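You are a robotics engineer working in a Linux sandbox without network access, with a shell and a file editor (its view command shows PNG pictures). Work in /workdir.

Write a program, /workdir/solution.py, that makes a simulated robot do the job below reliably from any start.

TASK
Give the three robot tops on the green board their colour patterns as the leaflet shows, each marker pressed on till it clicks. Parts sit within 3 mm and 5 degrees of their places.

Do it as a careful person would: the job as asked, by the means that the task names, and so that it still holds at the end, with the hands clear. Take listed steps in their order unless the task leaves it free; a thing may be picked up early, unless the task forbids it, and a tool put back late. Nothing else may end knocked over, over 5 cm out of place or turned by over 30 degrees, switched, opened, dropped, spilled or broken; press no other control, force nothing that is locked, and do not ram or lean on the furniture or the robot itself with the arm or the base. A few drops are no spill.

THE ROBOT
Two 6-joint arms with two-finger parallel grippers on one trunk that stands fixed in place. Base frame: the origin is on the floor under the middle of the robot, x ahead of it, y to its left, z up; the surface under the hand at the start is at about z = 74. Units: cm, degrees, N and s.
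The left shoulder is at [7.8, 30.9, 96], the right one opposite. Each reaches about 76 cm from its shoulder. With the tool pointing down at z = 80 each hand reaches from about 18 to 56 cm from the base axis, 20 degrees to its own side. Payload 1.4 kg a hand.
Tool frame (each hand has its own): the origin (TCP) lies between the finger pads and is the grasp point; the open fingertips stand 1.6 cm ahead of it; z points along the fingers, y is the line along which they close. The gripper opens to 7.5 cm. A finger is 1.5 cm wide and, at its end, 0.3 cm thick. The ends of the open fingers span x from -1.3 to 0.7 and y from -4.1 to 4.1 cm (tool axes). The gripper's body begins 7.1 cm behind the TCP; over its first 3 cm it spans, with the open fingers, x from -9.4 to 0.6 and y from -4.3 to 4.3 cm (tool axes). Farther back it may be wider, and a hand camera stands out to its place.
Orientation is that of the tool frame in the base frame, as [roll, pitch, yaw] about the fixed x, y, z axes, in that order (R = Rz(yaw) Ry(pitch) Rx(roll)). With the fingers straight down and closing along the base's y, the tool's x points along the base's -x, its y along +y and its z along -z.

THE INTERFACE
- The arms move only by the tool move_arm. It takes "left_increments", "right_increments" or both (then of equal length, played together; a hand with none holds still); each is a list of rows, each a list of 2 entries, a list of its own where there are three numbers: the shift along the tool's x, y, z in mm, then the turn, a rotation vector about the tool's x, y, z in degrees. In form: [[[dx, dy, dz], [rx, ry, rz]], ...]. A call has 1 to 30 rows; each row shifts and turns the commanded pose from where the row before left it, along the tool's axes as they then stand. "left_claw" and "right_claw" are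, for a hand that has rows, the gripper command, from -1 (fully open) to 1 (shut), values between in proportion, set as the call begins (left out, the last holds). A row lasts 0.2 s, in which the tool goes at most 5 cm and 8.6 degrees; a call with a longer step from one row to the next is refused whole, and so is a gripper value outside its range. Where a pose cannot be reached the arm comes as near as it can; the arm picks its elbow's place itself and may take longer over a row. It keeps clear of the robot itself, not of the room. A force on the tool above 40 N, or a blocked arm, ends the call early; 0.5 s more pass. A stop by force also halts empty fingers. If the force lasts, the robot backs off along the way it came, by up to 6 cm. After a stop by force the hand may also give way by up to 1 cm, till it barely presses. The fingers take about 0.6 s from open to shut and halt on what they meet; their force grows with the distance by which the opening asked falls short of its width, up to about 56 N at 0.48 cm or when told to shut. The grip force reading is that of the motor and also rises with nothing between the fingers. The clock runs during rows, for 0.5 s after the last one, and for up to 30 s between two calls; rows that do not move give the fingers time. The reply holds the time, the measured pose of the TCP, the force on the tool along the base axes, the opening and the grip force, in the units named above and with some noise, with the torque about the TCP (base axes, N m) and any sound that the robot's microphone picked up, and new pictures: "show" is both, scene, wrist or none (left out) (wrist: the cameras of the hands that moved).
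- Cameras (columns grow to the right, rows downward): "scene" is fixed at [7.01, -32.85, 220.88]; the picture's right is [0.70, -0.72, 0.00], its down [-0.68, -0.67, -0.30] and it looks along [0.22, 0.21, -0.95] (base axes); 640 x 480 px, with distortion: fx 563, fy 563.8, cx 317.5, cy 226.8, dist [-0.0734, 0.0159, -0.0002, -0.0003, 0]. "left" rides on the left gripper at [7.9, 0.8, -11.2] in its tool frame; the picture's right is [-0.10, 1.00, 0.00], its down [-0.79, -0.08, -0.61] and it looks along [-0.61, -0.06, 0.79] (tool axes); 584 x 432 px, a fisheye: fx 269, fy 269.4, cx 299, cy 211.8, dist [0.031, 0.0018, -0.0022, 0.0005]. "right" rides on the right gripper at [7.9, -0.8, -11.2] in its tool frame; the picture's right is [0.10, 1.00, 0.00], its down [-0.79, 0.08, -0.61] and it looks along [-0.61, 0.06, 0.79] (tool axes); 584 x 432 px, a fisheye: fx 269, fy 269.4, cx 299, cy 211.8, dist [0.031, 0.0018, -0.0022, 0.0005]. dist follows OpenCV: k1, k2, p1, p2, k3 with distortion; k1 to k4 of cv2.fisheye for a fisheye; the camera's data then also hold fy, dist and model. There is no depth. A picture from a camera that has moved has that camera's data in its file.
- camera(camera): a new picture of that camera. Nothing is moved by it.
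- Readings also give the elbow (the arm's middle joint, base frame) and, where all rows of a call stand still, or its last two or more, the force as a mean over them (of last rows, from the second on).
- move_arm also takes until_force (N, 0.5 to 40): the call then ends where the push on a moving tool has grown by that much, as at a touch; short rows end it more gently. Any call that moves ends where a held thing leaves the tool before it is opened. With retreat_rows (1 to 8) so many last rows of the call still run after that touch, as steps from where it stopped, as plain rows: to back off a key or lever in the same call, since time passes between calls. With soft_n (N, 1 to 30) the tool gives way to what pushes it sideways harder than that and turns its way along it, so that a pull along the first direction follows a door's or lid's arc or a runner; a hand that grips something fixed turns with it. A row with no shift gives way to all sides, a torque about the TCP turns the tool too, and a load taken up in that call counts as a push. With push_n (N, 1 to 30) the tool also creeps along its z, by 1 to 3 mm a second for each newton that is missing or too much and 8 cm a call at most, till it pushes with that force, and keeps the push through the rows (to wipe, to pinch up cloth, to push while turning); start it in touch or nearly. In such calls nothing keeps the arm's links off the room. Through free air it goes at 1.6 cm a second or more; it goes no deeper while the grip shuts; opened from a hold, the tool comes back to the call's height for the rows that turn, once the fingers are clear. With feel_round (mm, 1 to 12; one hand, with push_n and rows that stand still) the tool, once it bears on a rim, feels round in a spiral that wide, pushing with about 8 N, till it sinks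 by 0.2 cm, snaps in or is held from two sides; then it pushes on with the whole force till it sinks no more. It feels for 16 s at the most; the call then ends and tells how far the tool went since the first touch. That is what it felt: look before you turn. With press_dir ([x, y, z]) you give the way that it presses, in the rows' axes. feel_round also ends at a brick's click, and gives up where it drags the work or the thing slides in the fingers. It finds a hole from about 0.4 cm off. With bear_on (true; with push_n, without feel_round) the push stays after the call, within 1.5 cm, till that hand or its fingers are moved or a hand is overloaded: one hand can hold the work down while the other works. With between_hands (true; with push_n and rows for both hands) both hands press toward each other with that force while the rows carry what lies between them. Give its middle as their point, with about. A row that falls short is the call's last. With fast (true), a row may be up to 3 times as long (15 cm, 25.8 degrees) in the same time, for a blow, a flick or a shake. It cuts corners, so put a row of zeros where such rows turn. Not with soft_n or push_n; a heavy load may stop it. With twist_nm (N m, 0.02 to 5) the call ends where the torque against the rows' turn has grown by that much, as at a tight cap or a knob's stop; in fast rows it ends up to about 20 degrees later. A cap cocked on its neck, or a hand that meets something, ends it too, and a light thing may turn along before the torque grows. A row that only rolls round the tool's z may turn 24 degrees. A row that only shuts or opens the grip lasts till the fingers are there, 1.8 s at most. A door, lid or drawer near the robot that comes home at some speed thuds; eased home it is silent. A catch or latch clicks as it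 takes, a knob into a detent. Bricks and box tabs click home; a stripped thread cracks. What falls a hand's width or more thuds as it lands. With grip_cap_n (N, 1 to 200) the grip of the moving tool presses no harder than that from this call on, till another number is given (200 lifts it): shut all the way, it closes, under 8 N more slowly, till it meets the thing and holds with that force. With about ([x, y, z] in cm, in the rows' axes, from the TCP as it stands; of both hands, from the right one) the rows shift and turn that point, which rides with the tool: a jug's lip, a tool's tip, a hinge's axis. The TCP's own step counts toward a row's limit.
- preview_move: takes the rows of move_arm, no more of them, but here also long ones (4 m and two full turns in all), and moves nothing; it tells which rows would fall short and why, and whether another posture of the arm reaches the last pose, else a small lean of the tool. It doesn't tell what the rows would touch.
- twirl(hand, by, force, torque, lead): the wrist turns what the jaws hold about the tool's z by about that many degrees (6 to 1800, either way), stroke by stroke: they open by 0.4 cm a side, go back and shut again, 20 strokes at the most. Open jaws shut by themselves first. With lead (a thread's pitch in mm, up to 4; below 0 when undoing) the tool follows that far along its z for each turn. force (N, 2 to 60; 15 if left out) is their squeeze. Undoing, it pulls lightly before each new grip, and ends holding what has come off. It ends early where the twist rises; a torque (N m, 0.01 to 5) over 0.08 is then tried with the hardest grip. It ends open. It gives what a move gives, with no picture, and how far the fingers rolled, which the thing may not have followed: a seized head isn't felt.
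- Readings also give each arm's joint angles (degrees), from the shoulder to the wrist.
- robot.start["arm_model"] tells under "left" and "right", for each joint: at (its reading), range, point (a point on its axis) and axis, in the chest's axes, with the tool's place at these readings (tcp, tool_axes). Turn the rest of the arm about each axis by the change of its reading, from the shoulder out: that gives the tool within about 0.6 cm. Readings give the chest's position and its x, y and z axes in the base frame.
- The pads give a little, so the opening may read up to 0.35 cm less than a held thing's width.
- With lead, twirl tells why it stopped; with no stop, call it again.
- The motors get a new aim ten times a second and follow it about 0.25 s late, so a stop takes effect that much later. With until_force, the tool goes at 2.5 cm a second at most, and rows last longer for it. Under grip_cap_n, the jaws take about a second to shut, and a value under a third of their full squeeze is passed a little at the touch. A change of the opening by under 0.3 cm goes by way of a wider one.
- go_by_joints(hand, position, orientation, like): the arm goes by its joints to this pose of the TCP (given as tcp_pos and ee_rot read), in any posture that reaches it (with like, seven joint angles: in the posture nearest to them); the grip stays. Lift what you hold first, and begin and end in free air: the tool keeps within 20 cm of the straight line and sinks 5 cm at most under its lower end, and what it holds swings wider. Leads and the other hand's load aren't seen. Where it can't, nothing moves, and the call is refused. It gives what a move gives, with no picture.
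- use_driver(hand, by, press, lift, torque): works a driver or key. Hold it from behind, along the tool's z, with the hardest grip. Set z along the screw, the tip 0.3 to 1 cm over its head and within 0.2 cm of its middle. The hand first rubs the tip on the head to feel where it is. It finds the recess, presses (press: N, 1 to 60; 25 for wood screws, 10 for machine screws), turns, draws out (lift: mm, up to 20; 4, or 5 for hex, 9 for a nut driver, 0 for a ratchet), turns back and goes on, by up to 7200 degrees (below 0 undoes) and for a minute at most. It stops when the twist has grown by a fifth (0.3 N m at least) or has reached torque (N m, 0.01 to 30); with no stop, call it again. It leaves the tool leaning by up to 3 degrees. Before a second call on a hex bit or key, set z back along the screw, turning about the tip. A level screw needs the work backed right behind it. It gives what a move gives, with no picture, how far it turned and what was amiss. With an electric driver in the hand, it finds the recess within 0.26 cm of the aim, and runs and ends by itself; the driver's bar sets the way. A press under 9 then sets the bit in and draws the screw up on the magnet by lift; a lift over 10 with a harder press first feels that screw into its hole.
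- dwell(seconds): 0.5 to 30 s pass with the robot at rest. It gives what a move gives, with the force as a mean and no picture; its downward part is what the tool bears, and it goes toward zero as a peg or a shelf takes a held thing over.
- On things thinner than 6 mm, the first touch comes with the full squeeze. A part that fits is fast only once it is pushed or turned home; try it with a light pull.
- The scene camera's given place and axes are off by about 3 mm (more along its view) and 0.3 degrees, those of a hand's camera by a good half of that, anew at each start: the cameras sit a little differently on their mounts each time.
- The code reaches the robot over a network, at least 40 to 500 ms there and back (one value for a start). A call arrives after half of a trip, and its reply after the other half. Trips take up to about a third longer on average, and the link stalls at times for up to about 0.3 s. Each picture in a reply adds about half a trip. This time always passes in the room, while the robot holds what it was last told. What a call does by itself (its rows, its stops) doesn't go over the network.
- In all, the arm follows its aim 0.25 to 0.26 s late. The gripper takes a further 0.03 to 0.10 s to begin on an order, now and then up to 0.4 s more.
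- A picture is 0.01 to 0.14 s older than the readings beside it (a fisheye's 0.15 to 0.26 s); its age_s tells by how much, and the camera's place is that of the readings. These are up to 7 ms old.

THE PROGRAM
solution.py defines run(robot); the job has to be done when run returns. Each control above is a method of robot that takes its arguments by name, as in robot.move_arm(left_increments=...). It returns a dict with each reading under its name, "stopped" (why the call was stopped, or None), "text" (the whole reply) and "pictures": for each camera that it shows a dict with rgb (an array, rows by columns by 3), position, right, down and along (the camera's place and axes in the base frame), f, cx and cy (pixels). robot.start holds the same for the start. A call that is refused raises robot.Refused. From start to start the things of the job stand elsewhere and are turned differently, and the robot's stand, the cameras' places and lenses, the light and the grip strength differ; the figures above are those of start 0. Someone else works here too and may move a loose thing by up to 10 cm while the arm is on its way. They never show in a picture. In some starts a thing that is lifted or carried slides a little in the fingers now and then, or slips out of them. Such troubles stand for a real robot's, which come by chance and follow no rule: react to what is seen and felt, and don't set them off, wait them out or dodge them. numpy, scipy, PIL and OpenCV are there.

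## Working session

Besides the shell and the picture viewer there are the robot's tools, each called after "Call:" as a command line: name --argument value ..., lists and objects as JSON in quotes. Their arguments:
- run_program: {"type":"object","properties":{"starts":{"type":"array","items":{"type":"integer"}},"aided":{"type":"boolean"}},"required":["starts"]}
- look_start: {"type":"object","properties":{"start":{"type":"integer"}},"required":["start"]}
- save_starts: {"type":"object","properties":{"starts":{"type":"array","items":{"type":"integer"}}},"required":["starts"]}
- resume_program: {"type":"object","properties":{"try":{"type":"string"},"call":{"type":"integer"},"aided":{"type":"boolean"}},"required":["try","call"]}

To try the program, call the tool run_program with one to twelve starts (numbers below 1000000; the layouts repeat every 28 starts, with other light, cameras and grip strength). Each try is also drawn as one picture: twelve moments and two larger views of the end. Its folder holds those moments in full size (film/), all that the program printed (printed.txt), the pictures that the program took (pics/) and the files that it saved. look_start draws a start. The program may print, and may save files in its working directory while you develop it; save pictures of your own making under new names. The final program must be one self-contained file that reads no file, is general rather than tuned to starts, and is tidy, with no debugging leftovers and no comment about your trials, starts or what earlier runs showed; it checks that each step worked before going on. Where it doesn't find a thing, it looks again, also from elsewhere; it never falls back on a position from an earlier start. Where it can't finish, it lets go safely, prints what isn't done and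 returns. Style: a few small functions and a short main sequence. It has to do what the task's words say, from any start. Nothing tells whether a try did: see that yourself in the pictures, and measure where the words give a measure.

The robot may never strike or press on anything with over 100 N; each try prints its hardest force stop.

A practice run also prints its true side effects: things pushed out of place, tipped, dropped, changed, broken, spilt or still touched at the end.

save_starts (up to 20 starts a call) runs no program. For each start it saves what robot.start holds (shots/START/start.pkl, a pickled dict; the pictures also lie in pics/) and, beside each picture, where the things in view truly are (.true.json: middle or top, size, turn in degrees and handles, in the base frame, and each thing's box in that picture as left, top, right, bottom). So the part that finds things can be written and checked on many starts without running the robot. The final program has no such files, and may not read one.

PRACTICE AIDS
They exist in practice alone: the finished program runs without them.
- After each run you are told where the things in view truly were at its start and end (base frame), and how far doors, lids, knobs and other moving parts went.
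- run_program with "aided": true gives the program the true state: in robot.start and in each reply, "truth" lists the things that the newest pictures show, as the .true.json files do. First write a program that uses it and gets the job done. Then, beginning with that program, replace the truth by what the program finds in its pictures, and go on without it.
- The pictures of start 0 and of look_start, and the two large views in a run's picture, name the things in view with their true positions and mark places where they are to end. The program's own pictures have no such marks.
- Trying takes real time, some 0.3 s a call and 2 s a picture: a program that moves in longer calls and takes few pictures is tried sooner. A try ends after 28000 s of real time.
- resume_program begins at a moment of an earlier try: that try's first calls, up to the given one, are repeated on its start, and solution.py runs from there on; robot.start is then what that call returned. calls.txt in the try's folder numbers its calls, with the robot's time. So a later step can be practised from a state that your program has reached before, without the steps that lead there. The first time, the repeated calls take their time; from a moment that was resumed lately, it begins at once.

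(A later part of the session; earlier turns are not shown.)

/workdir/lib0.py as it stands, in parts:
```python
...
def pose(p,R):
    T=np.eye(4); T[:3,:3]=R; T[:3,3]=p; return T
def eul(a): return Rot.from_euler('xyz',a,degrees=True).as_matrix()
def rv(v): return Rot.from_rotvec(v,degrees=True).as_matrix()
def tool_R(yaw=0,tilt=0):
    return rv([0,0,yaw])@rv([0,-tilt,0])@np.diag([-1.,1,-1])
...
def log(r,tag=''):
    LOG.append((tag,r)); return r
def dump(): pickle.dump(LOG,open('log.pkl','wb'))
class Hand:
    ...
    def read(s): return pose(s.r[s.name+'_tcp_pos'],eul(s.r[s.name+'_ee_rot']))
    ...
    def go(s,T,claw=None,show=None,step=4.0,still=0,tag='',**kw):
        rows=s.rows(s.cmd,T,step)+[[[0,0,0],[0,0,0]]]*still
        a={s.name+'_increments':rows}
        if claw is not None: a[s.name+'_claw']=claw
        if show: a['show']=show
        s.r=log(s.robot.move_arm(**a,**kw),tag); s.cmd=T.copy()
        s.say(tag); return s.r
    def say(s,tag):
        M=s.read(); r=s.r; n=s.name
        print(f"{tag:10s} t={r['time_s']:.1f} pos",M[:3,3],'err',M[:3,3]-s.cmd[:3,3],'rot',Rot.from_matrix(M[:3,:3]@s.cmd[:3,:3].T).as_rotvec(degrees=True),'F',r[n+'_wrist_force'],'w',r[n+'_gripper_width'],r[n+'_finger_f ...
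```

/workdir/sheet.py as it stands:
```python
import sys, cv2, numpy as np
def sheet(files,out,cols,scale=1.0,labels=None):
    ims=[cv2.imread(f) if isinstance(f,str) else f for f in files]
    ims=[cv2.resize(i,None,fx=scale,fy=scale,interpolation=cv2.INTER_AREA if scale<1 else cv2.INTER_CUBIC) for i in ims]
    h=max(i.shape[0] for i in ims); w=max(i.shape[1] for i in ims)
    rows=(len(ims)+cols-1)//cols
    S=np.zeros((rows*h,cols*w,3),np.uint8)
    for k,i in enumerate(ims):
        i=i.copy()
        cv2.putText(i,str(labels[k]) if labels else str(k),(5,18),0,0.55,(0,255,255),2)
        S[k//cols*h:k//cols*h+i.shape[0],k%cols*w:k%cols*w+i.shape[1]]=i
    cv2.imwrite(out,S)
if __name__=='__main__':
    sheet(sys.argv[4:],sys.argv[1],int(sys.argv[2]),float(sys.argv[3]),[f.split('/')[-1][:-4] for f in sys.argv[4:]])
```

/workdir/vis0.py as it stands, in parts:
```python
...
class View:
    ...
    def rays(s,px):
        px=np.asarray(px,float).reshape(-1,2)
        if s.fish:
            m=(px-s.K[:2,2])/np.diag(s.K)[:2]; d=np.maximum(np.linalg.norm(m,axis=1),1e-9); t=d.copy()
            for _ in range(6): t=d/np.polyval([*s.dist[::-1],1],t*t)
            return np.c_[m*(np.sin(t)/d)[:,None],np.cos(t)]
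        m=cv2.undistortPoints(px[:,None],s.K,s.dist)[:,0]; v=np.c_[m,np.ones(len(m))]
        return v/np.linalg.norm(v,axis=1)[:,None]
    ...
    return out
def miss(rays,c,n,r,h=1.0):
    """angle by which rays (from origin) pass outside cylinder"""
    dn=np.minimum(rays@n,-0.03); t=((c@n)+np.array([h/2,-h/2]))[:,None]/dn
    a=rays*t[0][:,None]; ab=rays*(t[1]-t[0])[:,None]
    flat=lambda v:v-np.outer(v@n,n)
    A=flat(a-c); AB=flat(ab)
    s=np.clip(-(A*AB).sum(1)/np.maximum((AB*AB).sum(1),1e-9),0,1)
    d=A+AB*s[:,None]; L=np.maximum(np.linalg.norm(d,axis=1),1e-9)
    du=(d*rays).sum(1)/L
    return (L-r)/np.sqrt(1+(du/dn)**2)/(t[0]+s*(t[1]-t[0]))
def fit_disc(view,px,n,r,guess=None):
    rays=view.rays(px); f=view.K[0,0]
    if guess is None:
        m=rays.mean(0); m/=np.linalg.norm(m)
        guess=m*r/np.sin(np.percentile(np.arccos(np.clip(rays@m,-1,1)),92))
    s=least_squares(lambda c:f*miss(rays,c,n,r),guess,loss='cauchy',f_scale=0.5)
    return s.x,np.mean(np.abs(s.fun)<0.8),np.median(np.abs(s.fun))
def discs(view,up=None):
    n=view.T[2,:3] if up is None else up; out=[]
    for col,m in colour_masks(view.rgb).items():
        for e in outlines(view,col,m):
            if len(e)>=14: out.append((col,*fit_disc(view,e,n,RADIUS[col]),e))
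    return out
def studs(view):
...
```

View /workdir/tmp/a.png

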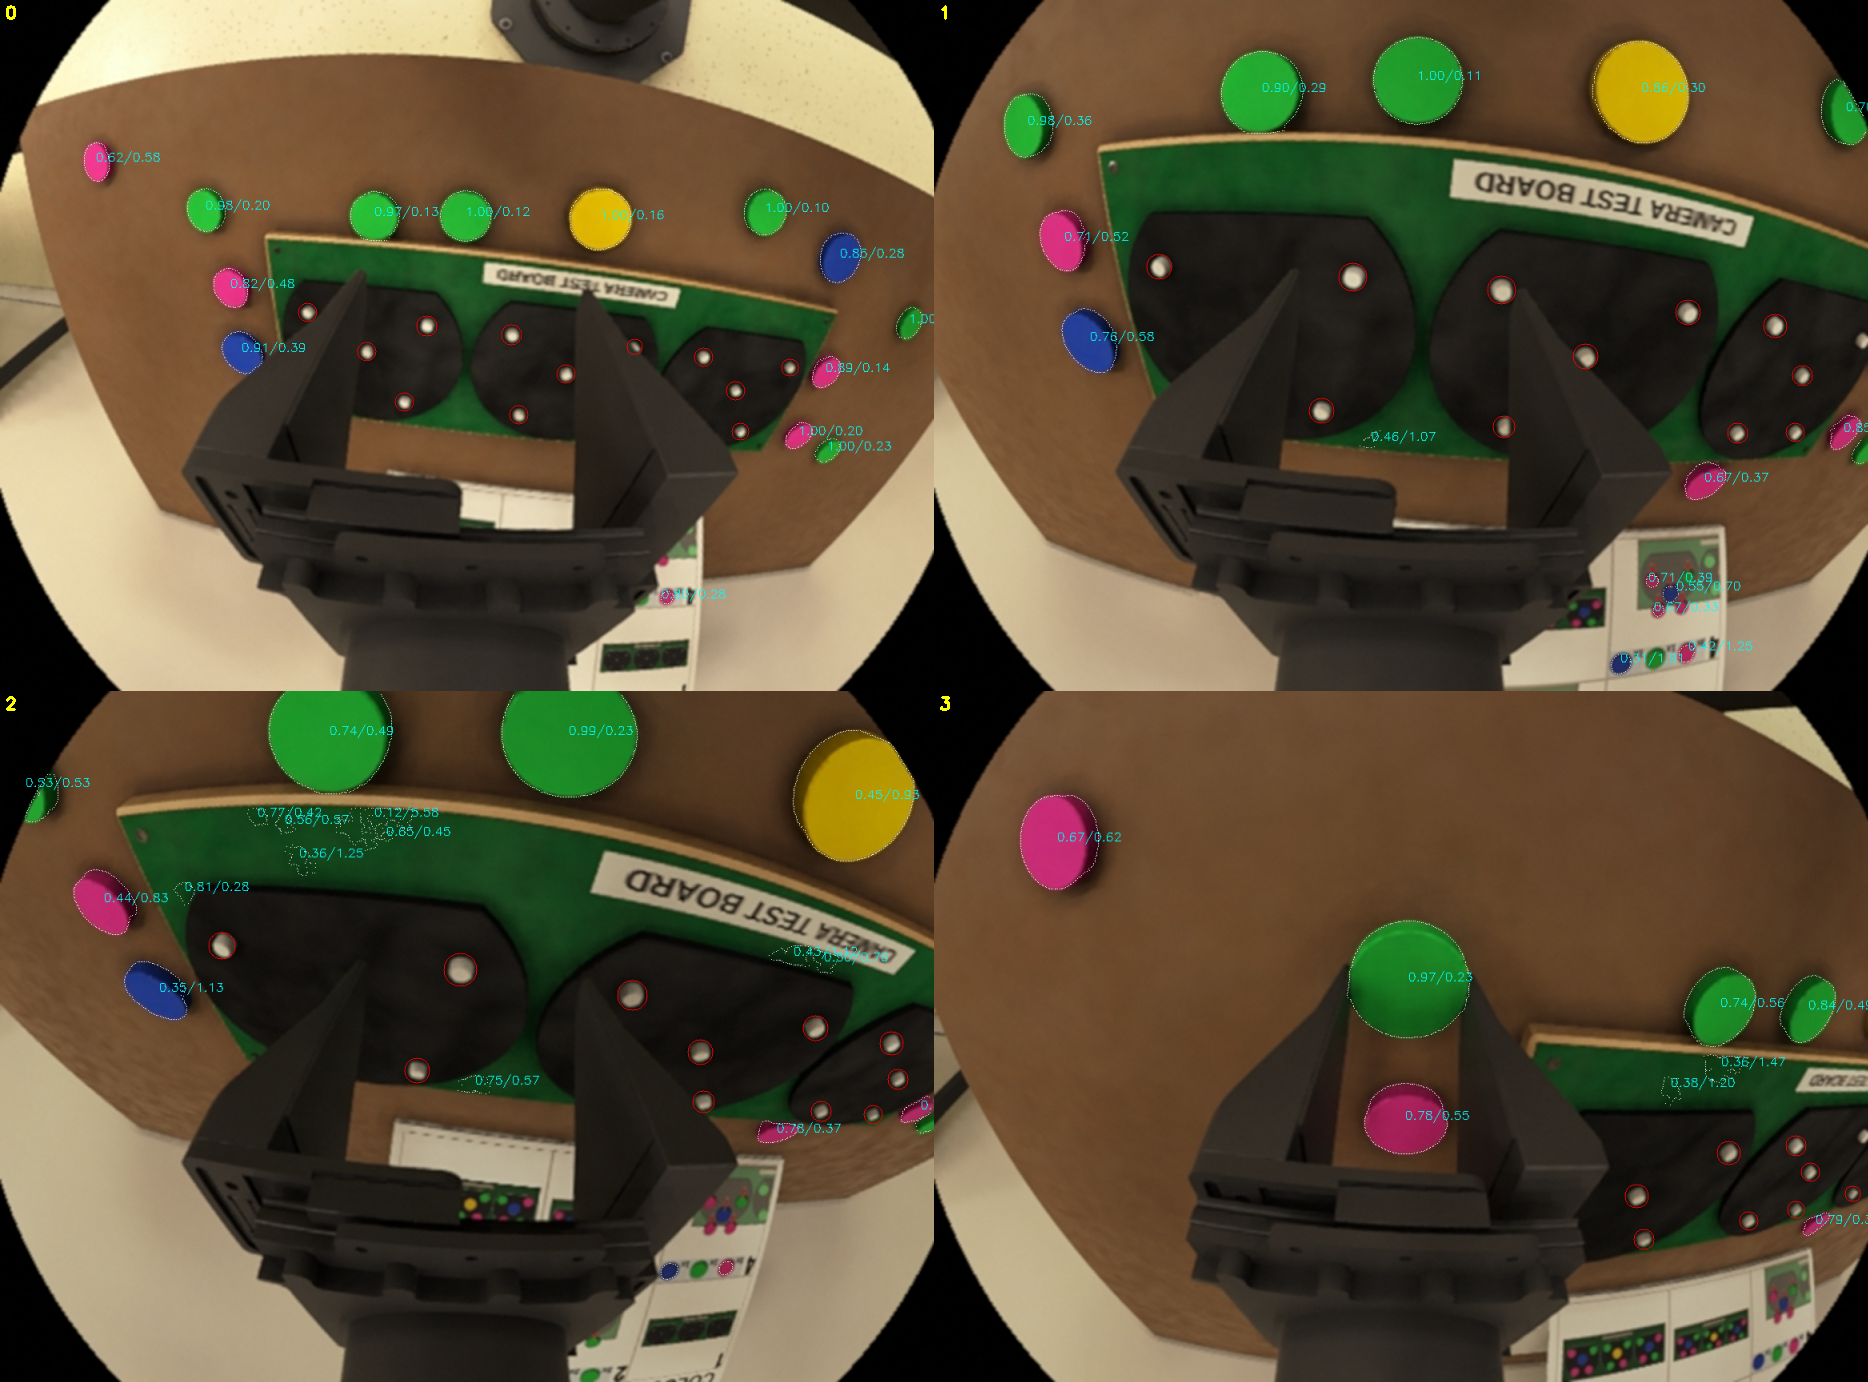

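```bash
cd /workdir; python - <<'E'
s=open('vis0.py').read()
a=s.index('def miss('); b=s.index('def fit_disc')
s=s[:a]+'''def miss(rays,c,n,r,h=1.0,either=True):
    """angle by which rays (from origin) pass outside cylinder"""
    dn=np.minimum(rays@n,-0.03); flat=rays-np.outer(rays@n,n); cf=c-(c@n)*n
    top,bottom=(c@n+h/2)/dn,(c@n-h/2)/dn
    def at(t):
        d=flat*t[:,None]-cf; L=np.maximum(np.linalg.norm(d,axis=1),1e-9)
        return (L-r)/np.sqrt(1+((d*rays).sum(1)/L/dn)**2)/np.abs(t)
    a=at(np.clip(flat@cf/np.maximum((flat*flat).sum(1),1e-9),top,bottom))
    if not either: return a
    b=at(top)
    return np.where(np.abs(a)<np.abs(b),a,b)
'''+s[b:]
s=s.replace("""    s=least_squares(lambda c:f*miss(rays,c,n,r),guess,loss='cauchy',f_scale=0.5)
""","""    s=least_squares(lambda c:f*miss(rays,c,n,r,either=False),guess,loss='soft_l1',f_scale=0.5,max_nfev=12)
    s=least_squares(lambda c:f*miss(rays,c,n,r),s.x,loss='cauchy',f_scale=0.5,max_nfev=15)
""").replace("1.62*(f","1.68*(f")
open('vis0.py','w').write(s)
E
cat > an6.py <<'E'
from vis0 import *
L=pickle.load(open('runs/004_start0/log.pkl','rb'))
truth=L[0][1]['truth']; M=np.array([t['centre'] for t in truth])
loc=np.array([[0,0],[-3.5,5.477],[-3.5,-5.477],[5.477,3.5],[5.477,-3.5]])
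def model(b):
    x,y,a,z,sp=b
    P=np.vstack([loc+[0,k*sp] for k in (1,0,-1)])
    return np.c_[P@rv([0,0,a])[:2,:2].T+[x,y],np.full(15,z)]
v=View(L[9][1]['pictures']['scene'] if 'scene' in L[9][1]['pictures'] else L[10][1]['pictures']['scene'])
S=studs(v); r=v.rays([s[0] for s in S])@v.T[:3,:3].T
P=v.T[:3,3]+r*((76-v.T[2,3])/r[:,2])[:,None]; print(P[np.argsort(P[:,1])])
Q=P[(P[:,0]>38)&(P[:,0]<62)]
best=min((least_squares(lambda b:np.linalg.norm(Q[:,None,:2]-model([*b[:3],76,b[3]])[None,:,:2],axis=2).min(1),[x,-9,8,18],loss='cauchy',f_scale=.3) for x in (46,48,50)),key=lambda s:s.cost)
print(best.x,best.cost)
b0=[*best.x[:3],76,best.x[3]]
obs=[];Ts=[];tags=[]
for tag,rep in L[1:13]:
    v=View(rep['pictures']['right'])
    D=[d for d in discs(v) if d[2]>0.7]; S=studs(v)
    T=v.T.copy()
    rd=np.array([d[1]/np.linalg.norm(d[1]) for d in D]); rs=v.rays([s[0] for s in S]) if S else np.zeros((0,3))
    rg=np.array([np.linalg.norm(d[1]) for d in D])
    for gate in (0.12,0.06,0.03,0.015):
        o=[]
        for R_,W,off in ((rd,M,0),(rs,model(b0),15)):
            c=(W-T[:3,3])@T[:3,:3]; dist=np.linalg.norm(c,axis=1); c/=dist[:,None]
            for k,q in enumerate(R_):
                e=np.linalg.norm(c-q,axis=1); j=e.argmin()
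                if e[j]<gate and (off or abs(rg[k]/dist[j]-1)<.2): o.append((j+off,q,rg[k] if not off else S[k][1]))
        W=np.vstack([M,model(b0)])[[a[0] for a in o]]; q=np.array([a[1] for a in o])
        def res(x):
            c=(W-v.T[:3,3]-x[:3])@rv(x[3:])@v.T[:3,:3]
            return np.r_[(c/np.linalg.norm(c,axis=1)[:,None]-q).ravel()*269,x/3]
        x=least_squares(res,np.zeros(6),loss='soft_l1').x
        T=pose(v.T[:3,3]+x[:3],rv(x[3:])@v.T[:3,:3])
    obs.append(o);Ts.append(T);tags.append((tag,v.T,rep))
def allres(x,free):
    St=model(x[:5])+(x[5:50].reshape(15,3) if free else 0); W=np.vstack([M+np.c_[x[50:80].reshape(15,2),np.zeros(15)],St]); out=[x[5:50]*.3,x[50:80]/.03*.3]
    for k,(o,T) in enumerate(zip(obs,Ts)):
        y=x[80+6*k:86+6*k]; c=(W[[a[0] for a in o]]-T[:3,3]-y[:3])@rv(y[3:])@T[:3,:3]
        out.append((c/np.linalg.norm(c,axis=1)[:,None]-np.array([a[1] for a in o])).ravel()*269)
    return np.concatenate(out)
for free in (1,0):
    s=least_squares(allres,np.r_[b0,np.zeros(75+6*len(obs))],args=(free,),loss='soft_l1',f_scale=.4); x=s.x
    print('board',x[:5],'rms',np.sqrt(np.mean(s.fun[75:]**2)*3)); 
    if free: print((x[5:50].reshape(15,3)@rv([0,0,x[2]])).T)
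W=np.vstack([M,model(x[:5])])
for k,(o,T) in enumerate(zip(obs,Ts)):
    y=x[80+6*k:86+6*k]; Tt=pose(T[:3,3]+y[:3],rv(y[3:])@T[:3,:3]); tag,Tr,rep=tags[k]
    tool=pose(rep['right_tcp_pos'],eul(rep['right_ee_rot'])); true=Tt@np.linalg.inv(Tr)@tool
    print(f'{tag:7s}',len(o),'tcp err',true[:3,3]-tool[:3,3],'rot(base)',Rot.from_matrix(true[:3,:3]@tool[:3,:3].T).as_rotvec(degrees=True),'range ratio',np.median([a[2]/np.linalg.norm(W[a[0]]-Tt[:3,3]) for a in o if a[0]<15]).round(3),np.std([a[2]/np.linalg.norm(W[a[0]]-Tt[:3,3]) for a in o if a[0]<15]).round(3),'stud r',np.median([a[2]/269*np.linalg.norm(W[a[0]]-Tt[:3,3]) for a in o if a[0]>=15]).round(2))
    Ts[k]=Tt
pickle.dump((Ts,x[:5]),open('tmp/ba.pkl','wb'))
E
python an6.py
```

```text
[[ 46.57 -32.    76.  ]
 [ 55.62 -30.07  76.  ]
 [ 50.05 -26.54  76.  ]
 [ 55.59 -22.96  76.  ]
 [ 46.53 -21.01  76.  ]
 [ 46.59 -13.64  76.  ]
 [ 55.6  -11.63  76.  ]
 [ 50.06  -8.13  76.  ]
 [ 55.62  -4.59  76.  ]
 [ 46.56  -2.61  76.  ]
 [ 46.52   4.79  76.  ]
 [ 55.57   6.73  76.  ]
 [ 50.11  10.3   76.  ]
 [ 55.6   13.89  76.  ]
 [ 46.56  15.8   76.  ]]
[50.09 -8.11  0.   18.41] 0.024615507702204477
board [49.78 -8.97 -0.16 76.19 18.33] rms 0.35410912117746474
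[[-0.02 -0.06 -0.01  0.06  0.05 -0.    0.05  0.   -0.05 -0.    0.    0.03  0.04 -0.03 -0.05]
 [-0.03 -0.06 -0.02  0.11  0.05 -0.03  0.12 -0.06 -0.08 -0.06 -0.01 -0.    0.    0.04  0.02]
 [-0.04 -0.02 -0.06 -0.12 -0.1  -0.01 -0.17  0.03  0.05  0.01  0.09  0.02  0.05  0.1   0.16]]
board [49.75 -9.06 -0.01 76.24 18.26] rms 0.3983517650631109
a       21 tcp err [-0.68 -0.6   0.63] rot(base) [-3.69  4.59  0.52] range ratio 1.058 0.027 stud r 0.58
b       18 tcp err [-0.09 -1.69  0.93] rot(base) [-4.    4.26  0.31] range ratio 1.032 0.022 stud r 0.56
c       16 tcp err [-0.91  1.    1.05] rot(base) [-3.19  4.79  0.  ] range ratio 1.019 0.02 stud r 0.56
c shut  18 tcp err [ 0.09 -0.41 -0.01] rot(base) [-2.87  4.64  0.13] range ratio 1.016 0.04 stud r 0.56
c half  18 tcp err [ 0.17 -0.4  -0.02] rot(base) [-2.83  4.56  0.18] range ratio 1.015 0.03 stud r 0.55
d       3 tcp err [-1.22 -0.75 -1.54] rot(base) [-3.4   1.3  -0.65] range ratio nan nan stud r 0.51
e       3 tcp err [-1.86  2.53  0.75] rot(base) [-10.79   0.09 -10.89] range ratio nan nan stud r 0.71
f       6 tcp err [-1.56 -0.15 -1.46] rot(base) [-3.72  2.84 -1.34] range ratio 0.86 0.024 stud r 0.59
g       24 tcp err [ 1.79  1.09 -0.36] rot(base) [-1.44  0.09  0.76] range ratio 1.075 0.035 stud r 0.59
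h       16 tcp err [0.35 2.37 1.37] rot(base) [ 0.26  4.7  -0.08] range ratio 1.023 0.037 stud r 0.61
i       14 tcp err [0.03 1.24 2.  ] rot(base) [0.73 5.27 0.17] range ratio 1.022 0.055 stud r 0.6
touch   12 tcp err [0.07 1.22 0.22] rot(base) [0.78 5.16 0.05] range ratio 1.012 0.012 stud r 0.58
numpy/_core/fromnumeric.py:3860: RuntimeWarning: Mean of empty slice.
  return _methods._mean(a, axis=axis, dtype=dtype,
numpy/_core/_methods.py:144: RuntimeWarning: invalid value encountered in scalar divide
  ret = ret.dtype.type(ret / rcount)
numpy/_core/_methods.py:222: RuntimeWarning: Degrees of freedom <= 0 for slice
  ret = _var(a, axis=axis, dtype=dtype, out=out, ddof=ddof,
numpy/_core/_methods.py:180: RuntimeWarning: invalid value encountered in divide
  arrmean = um.true_divide(arrmean, div, out=arrmean,
numpy/_core/_methods.py:214: RuntimeWarning: invalid value encountered in scalar divide
  ret = ret.dtype.type(ret / rcount)
```

```bash
cd /workdir; cat > e2.py <<'E'
def run(robot):
    log(robot.start,'start')
    R=Hand(robot,'right'); L=Hand(robot,'left')
    def look(h,tag,cam=None):
        r=robot.camera(camera=cam or h.name); log(r,'look '+tag)
        if h.name+'_tcp_pos' in r: h.r=r; h.say('  look')
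        return r
    try:
        for k,(p,y,t) in enumerate([([36,-17,97],0,0),([40,-12,90],20,10),([44,-8,84],30,15),([48,-24,82],0,15),([50,-26,80],0,25),([47,-9,80],20,30),([48,-28,86],-40,10),([46,-28,84],60,0),([46,-28,84],-70,0),([50,-15,92],10,30)]):
            R.go(pose(p,tool_R(y,t)),claw=1,still=2,tag=f'cal{k}'); r=look(R,f'cal{k}')
            if k==0: print(r['text'],list(r))
        T=pose([46.3,-22,82],tool_R(0,15)); R.go(T,still=2,tag='pre')
        T[2,3]=79.5; R.go(T,still=2,tag='base'); look(R,'base')
        robot.dwell(seconds=3); look(R,'dwell')
        for ax in (0,1,2):
            for d in (.2,.2,.2,.2,-.2,-.2,-.2,-.2,-.2,-.2,.5,-.5):
                T[ax,3]+=d*(1 if ax<2 else .8); R.go(T,still=2,tag=f'{ax} {d}'); look(R,f'{ax} {d}')
        R.go(pose([38,-12,90],tool_R(0,0)),claw=-1,still=2,tag='pose')
        L.go(pose([34,25,97],tool_R(-60,30)),claw=1,tag='l1')
        L.go(pose([38,16,94],tool_R(-80,55)),claw=1,still=2,tag='l2'); look(L,'side')
        L.go(pose([38,10,94],tool_R(-80,55)),claw=1,still=2,tag='l3'); look(L,'side2'); look(R,'side2')
    finally: dump()
E
cat lib0.py e2.py > solution.py
```

```text
(no output)
```

Call:
run_program --starts '[0]'

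```text
start 0: the program ran to its end; ended at 95 s after 104 calls; force stops 0; side effects: none; picture: runs/005_start0/film.png
truly, at the start (base frame, cm): team marker middle [53.2, -42.1, 74.5], turned -161.0 degrees; number marker middle [56.9, 24.0, 74.5], turned -93.0 degrees; number marker middle [37.5, -26.9, 74.5], turned 98.0 degrees; number marker middle [59.7, 32.0, 74.5], turned 24.0 degrees; number marker middle [45.4, -41.8, 74.5], turned -48.0 degrees; team marker middle [35.6, -8.8, 74.5], turned -75.0 degrees; number marker middle [32.1, 5.9, 74.5], turned -42.0 degrees; number marker middle [37.5, -43.5, 74.5], turned 116.0 degrees; number marker middle [62.6, 7.8, 74.5], turned -57.0 degrees; number marker middle [39.2, 33.2, 74.5], turned -177.0 degrees; team marker middle [34.2, 16.6, 74.5], turned 41.0 degrees; number marker middle [36.8, -19.5, 74.5], turned -27.0 degrees; number marker middle [32.1, -57.7, 74.5], turned 1.0 degrees; number marker middle [47.2, 22.2, 74.5], turned -76.0 degrees; number marker middle [66.0, -39.0, 74.5], turned 48.0 degrees
truly, at the end (base frame, cm): team marker middle [53.2, -42.1, 74.5], turned -161.0 degrees; number marker middle [56.9, 24.0, 74.5], turned -93.0 degrees; number marker middle [37.5, -26.9, 74.5], turned 98.0 degrees; number marker middle [59.7, 32.0, 74.5], turned 24.0 degrees; number marker middle [45.4, -41.8, 74.5], turned -48.0 degrees; team marker middle [35.6, -8.8, 74.5], turned -75.0 degrees; number marker middle [32.1, 5.9, 74.5], turned -42.0 degrees; number marker middle [37.5, -43.5, 74.5], turned 116.0 degrees; number marker middle [62.6, 7.8, 74.5], turned -57.0 degrees; number marker middle [39.2, 33.2, 74.5], turned -177.0 degrees; team marker middle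 [34.2, 16.6, 74.5], turned 41.0 degrees; number marker middle [36.8, -19.5, 74.5], turned -27.0 degrees; number marker middle [32.1, -57.7, 74.5], turned 1.0 degrees; number marker middle [47.2, 22.2, 74.5], turned -76.0 degrees; number marker middle [66.0, -39.0, 74.5], turned 48.0 degrees; leaflet middle [78.9, -5.9, 87.3], turned -93.0 degrees
.0] w 0.0 38.5 None {}
1 -0.2     t=65.7 pos [ 45.81 -22.24  79.15] err [-0.09  0.16 -0.35] rot [-0.58  0.8  -0.55] F [3.5, 1.1, 0.2] w 0.0 38.4 None {}
1 0.5      t=67.1 pos [ 45.78 -22.08  79.15] err [-0.12 -0.18 -0.35] rot [-0.58  0.8  -0.45] F [3.5, 1.2, -0.8] w 0.0 38.6 None {}
1 -0.5     t=68.7 pos [ 45.81 -22.27  79.17] err [-0.09  0.13 -0.33] rot [-0.58  0.8  -0.55] F [4.4, 1.3, -0.6] w 0.0 38.7 None {}
2 0.2      t=70.1 pos [ 45.75 -22.39  79.16] err [-0.15  0.01 -0.5 ] rot [-0.58  0.8  -0.55] F [4.6, 1.1, -0.5] w 0.0 38.9 None {}
2 0.2      t=71.6 pos [ 45.74 -22.4   79.18] err [-0.16  0.   -0.64] rot [-0.58  0.8  -0.55] F [4.5, 1.3, -0.4] w 0.0 38.6 None {}
2 0.2      t=73.1 pos [ 45.73 -22.4   79.19] err [-0.17  0.   -0.79] rot [-0.58  0.9  -0.55] F [3.2, 1.3, -1.4] w 0.0 38.5 None {}
2 0.2      t=74.5 pos [ 45.73 -22.41  79.21] err [-0.17 -0.01 -0.93] rot [-0.58  0.8  -0.65] F [3.4, 0.4, -2.4] w 0.0 38.7 None {}
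2 -0.2     t=76.0 pos [ 45.73 -22.41  79.21] err [-0.17 -0.01 -0.77] rot [-0.58  0.8  -0.65] F [3.3, 0.7, -2.3] w 0.0 38.9 None {}
2 -0.2     t=77.5 pos [ 45.73 -22.42  79.21] err [-0.17 -0.02 -0.61] rot [-0.58  0.8  -0.65] F [4.0, 1.8, -1.6] w 0.0 38.6 None {}
2 -0.2     t=79.0 pos [ 45.72 -22.43  79.19] err [-0.18 -0.03 -0.47] rot [-0.58  0.8  -0.65] F [3.8, 1.3, -0.2] w 0.0 37.9 None {}
2 -0.2     t=80.5 pos [ 45.71 -22.42  79.17] err [-0.19 -0.02 -0.33] rot [-0.58  0.9  -0.65] F [3.1, 1.2, -0.5] w 0.0 39.0 None {}
2 -0.2     t=81.9 pos [ 45.71 -22.42  79.16] err [-0.19 -0.02 -0.18] rot [-0.58  0.8  -0.65] F [2.5, 0.0, -0.5] w 0.0 39.2 None {}
2 -0.2     t=83.4 pos [ 45.87 -22.43  79.14] err [-0.03 -0.03 -0.04] rot [-0.48  0.5  -0.63] F [2.7, 1.1, 0.6] w 0.0 38.8 None {}
2 0.5      t=84.9 pos [ 45.87 -22.44  79.17] err [-0.03 -0.04 -0.41] rot [-0.48  0.5  -0.63] F [0.6, 1.4, -1.2] w 0.0 39.0 None {}
2 -0.5     t=86.3 pos [ 45.87 -22.45  79.14] err [-0.03 -0.05 -0.04] rot [-0.48  0.5  -0.63] F [2.0, 1.3, -0.6] w 0.0 39.0 None {}
pose       t=88.6 pos [ 37.95 -12.18  89.14] err [-0.05 -0.18 -0.86] rot [-1.2   0.5   0.31] F [-2.5, -1.5, -2.4] w 7.49 0.0 None {}
l1         t=91.0 pos [33.64 25.35 96.86] err [-0.36  0.35 -0.14] rot [1.06 2.29 2.03] F [3.1, 0.2, 1.2] w 0.02 42.9 None {}
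l2         t=92.9 pos [38.17 16.44 94.48] err [0.17 0.44 0.48] rot [ 0.75 -0.22  1.09] F [0.3, -0.1, 2.3] w 0.02 43.4 None {}
l3         t=94.5 pos [38.    9.91 95.  ] err [ 0.   -0.09  1.  ] rot [-0.82 -1.22 -0.73] F [-0.5, -0.5, 1.1] w 0.02 43.0 None {}
```

```bash
cd /workdir; cut -c1-125 runs/005_start0/printed.txt | head -62; python sheet.py tmp/a.png 2 1.5 $(ls runs/005_start0/pics/*.png | tail -3) runs/005_start0/film/$(ls runs/005_start0/film | tail -1); ls runs/005_start0/film
```

```text
cal0       t=1.4 pos [ 35.6  -16.89  96.98] err [-0.4   0.11 -0.02] rot [ 0.4  0.5 -0.3] F [-2.3, -0.5, -1.4] w 0.0 38.8 None
taken ['stopped', 'text', 'taken', 'pictures']
cal1       t=3.3 pos [ 40.01 -11.91  91.03] err [0.01 0.09 1.03] rot [ 1.04 -0.58 -0.55] F [1.1, 0.3, 2.4] w 0.0 39.0 None {}
cal2       t=5.2 pos [43.68 -8.69 84.3 ] err [-0.32 -0.69  0.3 ] rot [-0.82  0.46 -1.03] F [-5.5, -3.8, -0.4] w 0.0 39.0 None
cal3       t=7.5 pos [ 48.15 -23.78  82.09] err [0.15 0.22 0.09] rot [0.39 0.3  0.7 ] F [2.9, 0.1, 0.4] w 0.0 39.4 None {}
cal4       t=9.2 pos [ 49.58 -25.69  79.12] err [-0.42  0.31 -0.88] rot [ 0.56  1.8  -0.25] F [4.5, 1.4, -1.1] w 0.0 39.0 Non
cal5       t=11.4 pos [46.13 -9.34 79.46] err [-0.87 -0.34 -0.54] rot [-0.32  1.91  0.09] F [-2.1, -1.6, -0.9] w 0.0 39.4 Non
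cal6       t=14.3 pos [ 47.77 -27.97  86.35] err [-0.23  0.03  0.35] rot [ 0.34 -0.67  0.72] F [-7.2, -0.8, -0.2] w 0.0 39.0 
cal7       t=18.2 pos [ 46.63 -28.3   84.39] err [ 0.63 -0.3   0.39] rot [-0.36 -1.41 -0.9 ] F [2.0, -0.3, 0.9] w 0.0 38.7 No
cal8       t=22.8 pos [ 45.8  -27.97  83.25] err [-0.2   0.03 -0.75] rot [-0.52  1.41  0.9 ] F [5.5, 0.3, -0.7] w 0.0 38.9 No
cal9       t=26.3 pos [ 50.15 -15.23  91.24] err [ 0.15 -0.23 -0.76] rot [-0.37  1.15 -1.1 ] F [5.4, 2.1, 0.3] w 0.0 38.9 Non
pre        t=28.4 pos [ 46.85 -22.03  82.94] err [ 0.55 -0.03  0.94] rot [-0.48 -1.    0.07] F [0.1, 0.8, 1.5] w 0.0 39.2 Non
base       t=29.6 pos [ 46.72 -22.05  80.58] err [ 0.42 -0.05  1.08] rot [-0.48 -0.8   0.07] F [1.4, -0.6, 1.6] w 0.0 39.1 No
0 0.2      t=34.9 pos [ 46.68 -22.11  80.38] err [ 0.18 -0.11  0.88] rot [-0.48 -0.6   0.07] F [-1.7, -0.8, 2.2] w 0.0 38.9 N
0 0.2      t=36.4 pos [ 46.59 -22.1   80.17] err [-0.11 -0.1   0.67] rot [-0.48 -0.4   0.07] F [-3.1, -1.1, 1.1] w 0.0 39.0 N
0 0.2      t=37.8 pos [ 46.51 -22.14  79.96] err [-0.39 -0.14  0.46] rot [-0.58 -0.1   0.04] F [-5.6, -0.9, 1.1] w 0.0 38.9 N
0 0.2      t=39.3 pos [ 46.77 -22.09  79.97] err [-0.33 -0.09  0.47] rot [-0.58 -0.3   0.04] F [-5.5, -1.1, 1.2] w 0.0 38.9 N
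0 -0.2     t=40.8 pos [ 46.8  -22.1   79.99] err [-0.1  -0.1   0.49] rot [-0.48 -0.3  -0.03] F [-3.4, 0.0, 1.4] w 0.0 38.6 No
0 -0.2     t=42.2 pos [ 46.82 -22.1   80.01] err [ 0.12 -0.1   0.51] rot [-0.48 -0.3  -0.03] F [0.9, 0.9, 1.0] w 0.0 39.3 Non
0 -0.2     t=43.7 pos [ 46.84 -22.09  79.98] err [ 0.34 -0.09  0.48] rot [-0.48 -0.4  -0.03] F [1.1, -0.1, 1.4] w 0.0 38.8 No
0 -0.2     t=45.1 pos [ 46.51 -22.13  79.74] err [ 0.21 -0.13  0.24] rot [-0.58  0.1   0.05] F [3.2, 1.1, 0.3] w 0.0 39.2 Non
0 -0.2     t=46.6 pos [ 46.31 -22.11  79.56] err [ 0.21 -0.11  0.06] rot [-0.58  0.3   0.05] F [3.7, 0.8, 1.1] w 0.0 39.1 Non
0 -0.2     t=48.0 pos [ 45.95 -22.22  79.29] err [ 0.05 -0.22 -0.21] rot [-0.68  0.7   0.02] F [3.8, 0.8, -0.4] w 0.0 38.9 No
0 0.5      t=49.5 pos [ 45.94 -22.24  79.26] err [-0.46 -0.24 -0.24] rot [-0.68  0.7   0.02] F [-3.0, 0.3, -1.0] w 0.0 38.4 N
0 -0.5     t=51.0 pos [ 45.96 -22.2   79.29] err [ 0.06 -0.2  -0.21] rot [-0.68  0.7   0.02] F [3.0, 0.0, -1.3] w 0.0 38.9 No
1 0.2      t=52.4 pos [ 45.93 -22.03  79.29] err [ 0.03 -0.23 -0.21] rot [-0.58  0.7  -0.15] F [3.1, 0.6, -1.0] w 0.0 38.9 No
1 0.2      t=53.9 pos [ 45.89 -21.97  79.3 ] err [-0.01 -0.37 -0.2 ] rot [-0.58  0.7  -0.35] F [3.6, -0.2, -0.5] w 0.0 38.4 N
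1 0.2      t=55.3 pos [ 45.88 -21.79  79.29] err [-0.02 -0.39 -0.21] rot [-0.48  0.7  -0.43] F [1.8, -0.2, -0.5] w 0.0 39.0 N
1 0.2      t=56.8 pos [ 45.8  -21.57  79.3 ] err [-0.1  -0.37 -0.2 ] rot [-0.48  0.7  -0.33] F [1.7, -0.7, -0.2] w 0.0 39.1 N
1 -0.2     t=58.2 pos [ 45.81 -21.6   79.31] err [-0.09 -0.2  -0.19] rot [-0.48  0.7  -0.33] F [2.6, 0.9, -0.1] w 0.0 38.9 No
1 -0.2     t=59.7 pos [ 45.85 -21.75  79.28] err [-0.05 -0.15 -0.22] rot [-0.48  0.7  -0.53] F [2.2, -0.1, -0.1] w 0.0 39.0 N
1 -0.2     t=61.1 pos [ 45.86 -21.81  79.28] err [-0.04 -0.01 -0.22] rot [-0.48  0.7  -0.63] F [2.7, 1.0, 0.2] w 0.0 39.1 Non
1 -0.2     t=62.6 pos [ 45.86 -21.86  79.28] err [-0.04  0.14 -0.22] rot [-0.48  0.7  -0.63] F [2.5, 1.0, 0.3] w 0.0 38.3 Non
1 -0.2     t=64.2 pos [ 45.84 -22.15  79.25] err [-0.06  0.05 -0.25] rot [-0.48  0.8  -0.63] F [4.8, 1.8, -1.0] w 0.0 38.5 No
1 -0.2     t=65.7 pos [ 45.81 -22.24  79.15] err [-0.09  0.16 -0.35] rot [-0.58  0.8  -0.55] F [3.5, 1.1, 0.2] w 0.0 38.4 Non
1 0.5      t=67.1 pos [ 45.78 -22.08  79.15] err [-0.12 -0.18 -0.35] rot [-0.58  0.8  -0.45] F [3.5, 1.2, -0.8] w 0.0 38.6 No
1 -0.5     t=68.7 pos [ 45.81 -22.27  79.17] err [-0.09  0.13 -0.33] rot [-0.58  0.8  -0.55] F [4.4, 1.3, -0.6] w 0.0 38.7 No
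2 0.2      t=70.1 pos [ 45.75 -22.39  79.16] err [-0.15  0.01 -0.5 ] rot [-0.58  0.8  -0.55] F [4.6, 1.1, -0.5] w 0.0 38.9 No
2 0.2      t=71.6 pos [ 45.74 -22.4   79.18] err [-0.16  0.   -0.64] rot [-0.58  0.8  -0.55] F [4.5, 1.3, -0.4] w 0.0 38.6 No
2 0.2      t=73.1 pos [ 45.73 -22.4   79.19] err [-0.17  0.   -0.79] rot [-0.58  0.9  -0.55] F [3.2, 1.3, -1.4] w 0.0 38.5 No
2 0.2      t=74.5 pos [ 45.73 -22.41  79.21] err [-0.17 -0.01 -0.93] rot [-0.58  0.8  -0.65] F [3.4, 0.4, -2.4] w 0.0 38.7 No
2 -0.2     t=76.0 pos [ 45.73 -22.41  79.21] err [-0.17 -0.01 -0.77] rot [-0.58  0.8  -0.65] F [3.3, 0.7, -2.3] w 0.0 38.9 No
2 -0.2     t=77.5 pos [ 45.73 -22.42  79.21] err [-0.17 -0.02 -0.61] rot [-0.58  0.8  -0.65] F [4.0, 1.8, -1.6] w 0.0 38.6 No
2 -0.2     t=79.0 pos [ 45.72 -22.43  79.19] err [-0.18 -0.03 -0.47] rot [-0.58  0.8  -0.65] F [3.8, 1.3, -0.2] w 0.0 37.9 No
2 -0.2     t=80.5 pos [ 45.71 -22.42  79.17] err [-0.19 -0.02 -0.33] rot [-0.58  0.9  -0.65] F [3.1, 1.2, -0.5] w 0.0 39.0 No
2 -0.2     t=81.9 pos [ 45.71 -22.42  79.16] err [-0.19 -0.02 -0.18] rot [-0.58  0.8  -0.65] F [2.5, 0.0, -0.5] w 0.0 39.2 No
2 -0.2     t=83.4 pos [ 45.87 -22.43  79.14] err [-0.03 -0.03 -0.04] rot [-0.48  0.5  -0.63] F [2.7, 1.1, 0.6] w 0.0 38.8 Non
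2 0.5      t=84.9 pos [ 45.87 -22.44  79.17] err [-0.03 -0.04 -0.41] rot [-0.48  0.5  -0.63] F [0.6, 1.4, -1.2] w 0.0 39.0 No
2 -0.5     t=86.3 pos [ 45.87 -22.45  79.14] err [-0.03 -0.05 -0.04] rot [-0.48  0.5  -0.63] F [2.0, 1.3, -0.6] w 0.0 39.0 No
pose       t=88.6 pos [ 37.95 -12.18  89.14] err [-0.05 -0.18 -0.86] rot [-1.2   0.5   0.31] F [-2.5, -1.5, -2.4] w 7.49 0.0 
l1         t=91.0 pos [33.64 25.35 96.86] err [-0.36  0.35 -0.14] rot [1.06 2.29 2.03] F [3.1, 0.2, 1.2] w 0.02 42.9 None {}
l2         t=92.9 pos [38.17 16.44 94.48] err [0.17 0.44 0.48] rot [ 0.75 -0.22  1.09] F [0.3, -0.1, 2.3] w 0.02 43.4 None {}
l3         t=94.5 pos [38.    9.91 95.  ] err [ 0.   -0.09  1.  ] rot [-0.82 -1.22 -0.73] F [-0.5, -0.5, 1.1] w 0.02 43.0 Non
00_0s.png
01_5s.png
02_18s.png
03_26s.png
04_39s.png
05_45s.png
06_57s.png
07_63s.png
08_75s.png
09_81s.png
10_93s.png
11_95s.png
```

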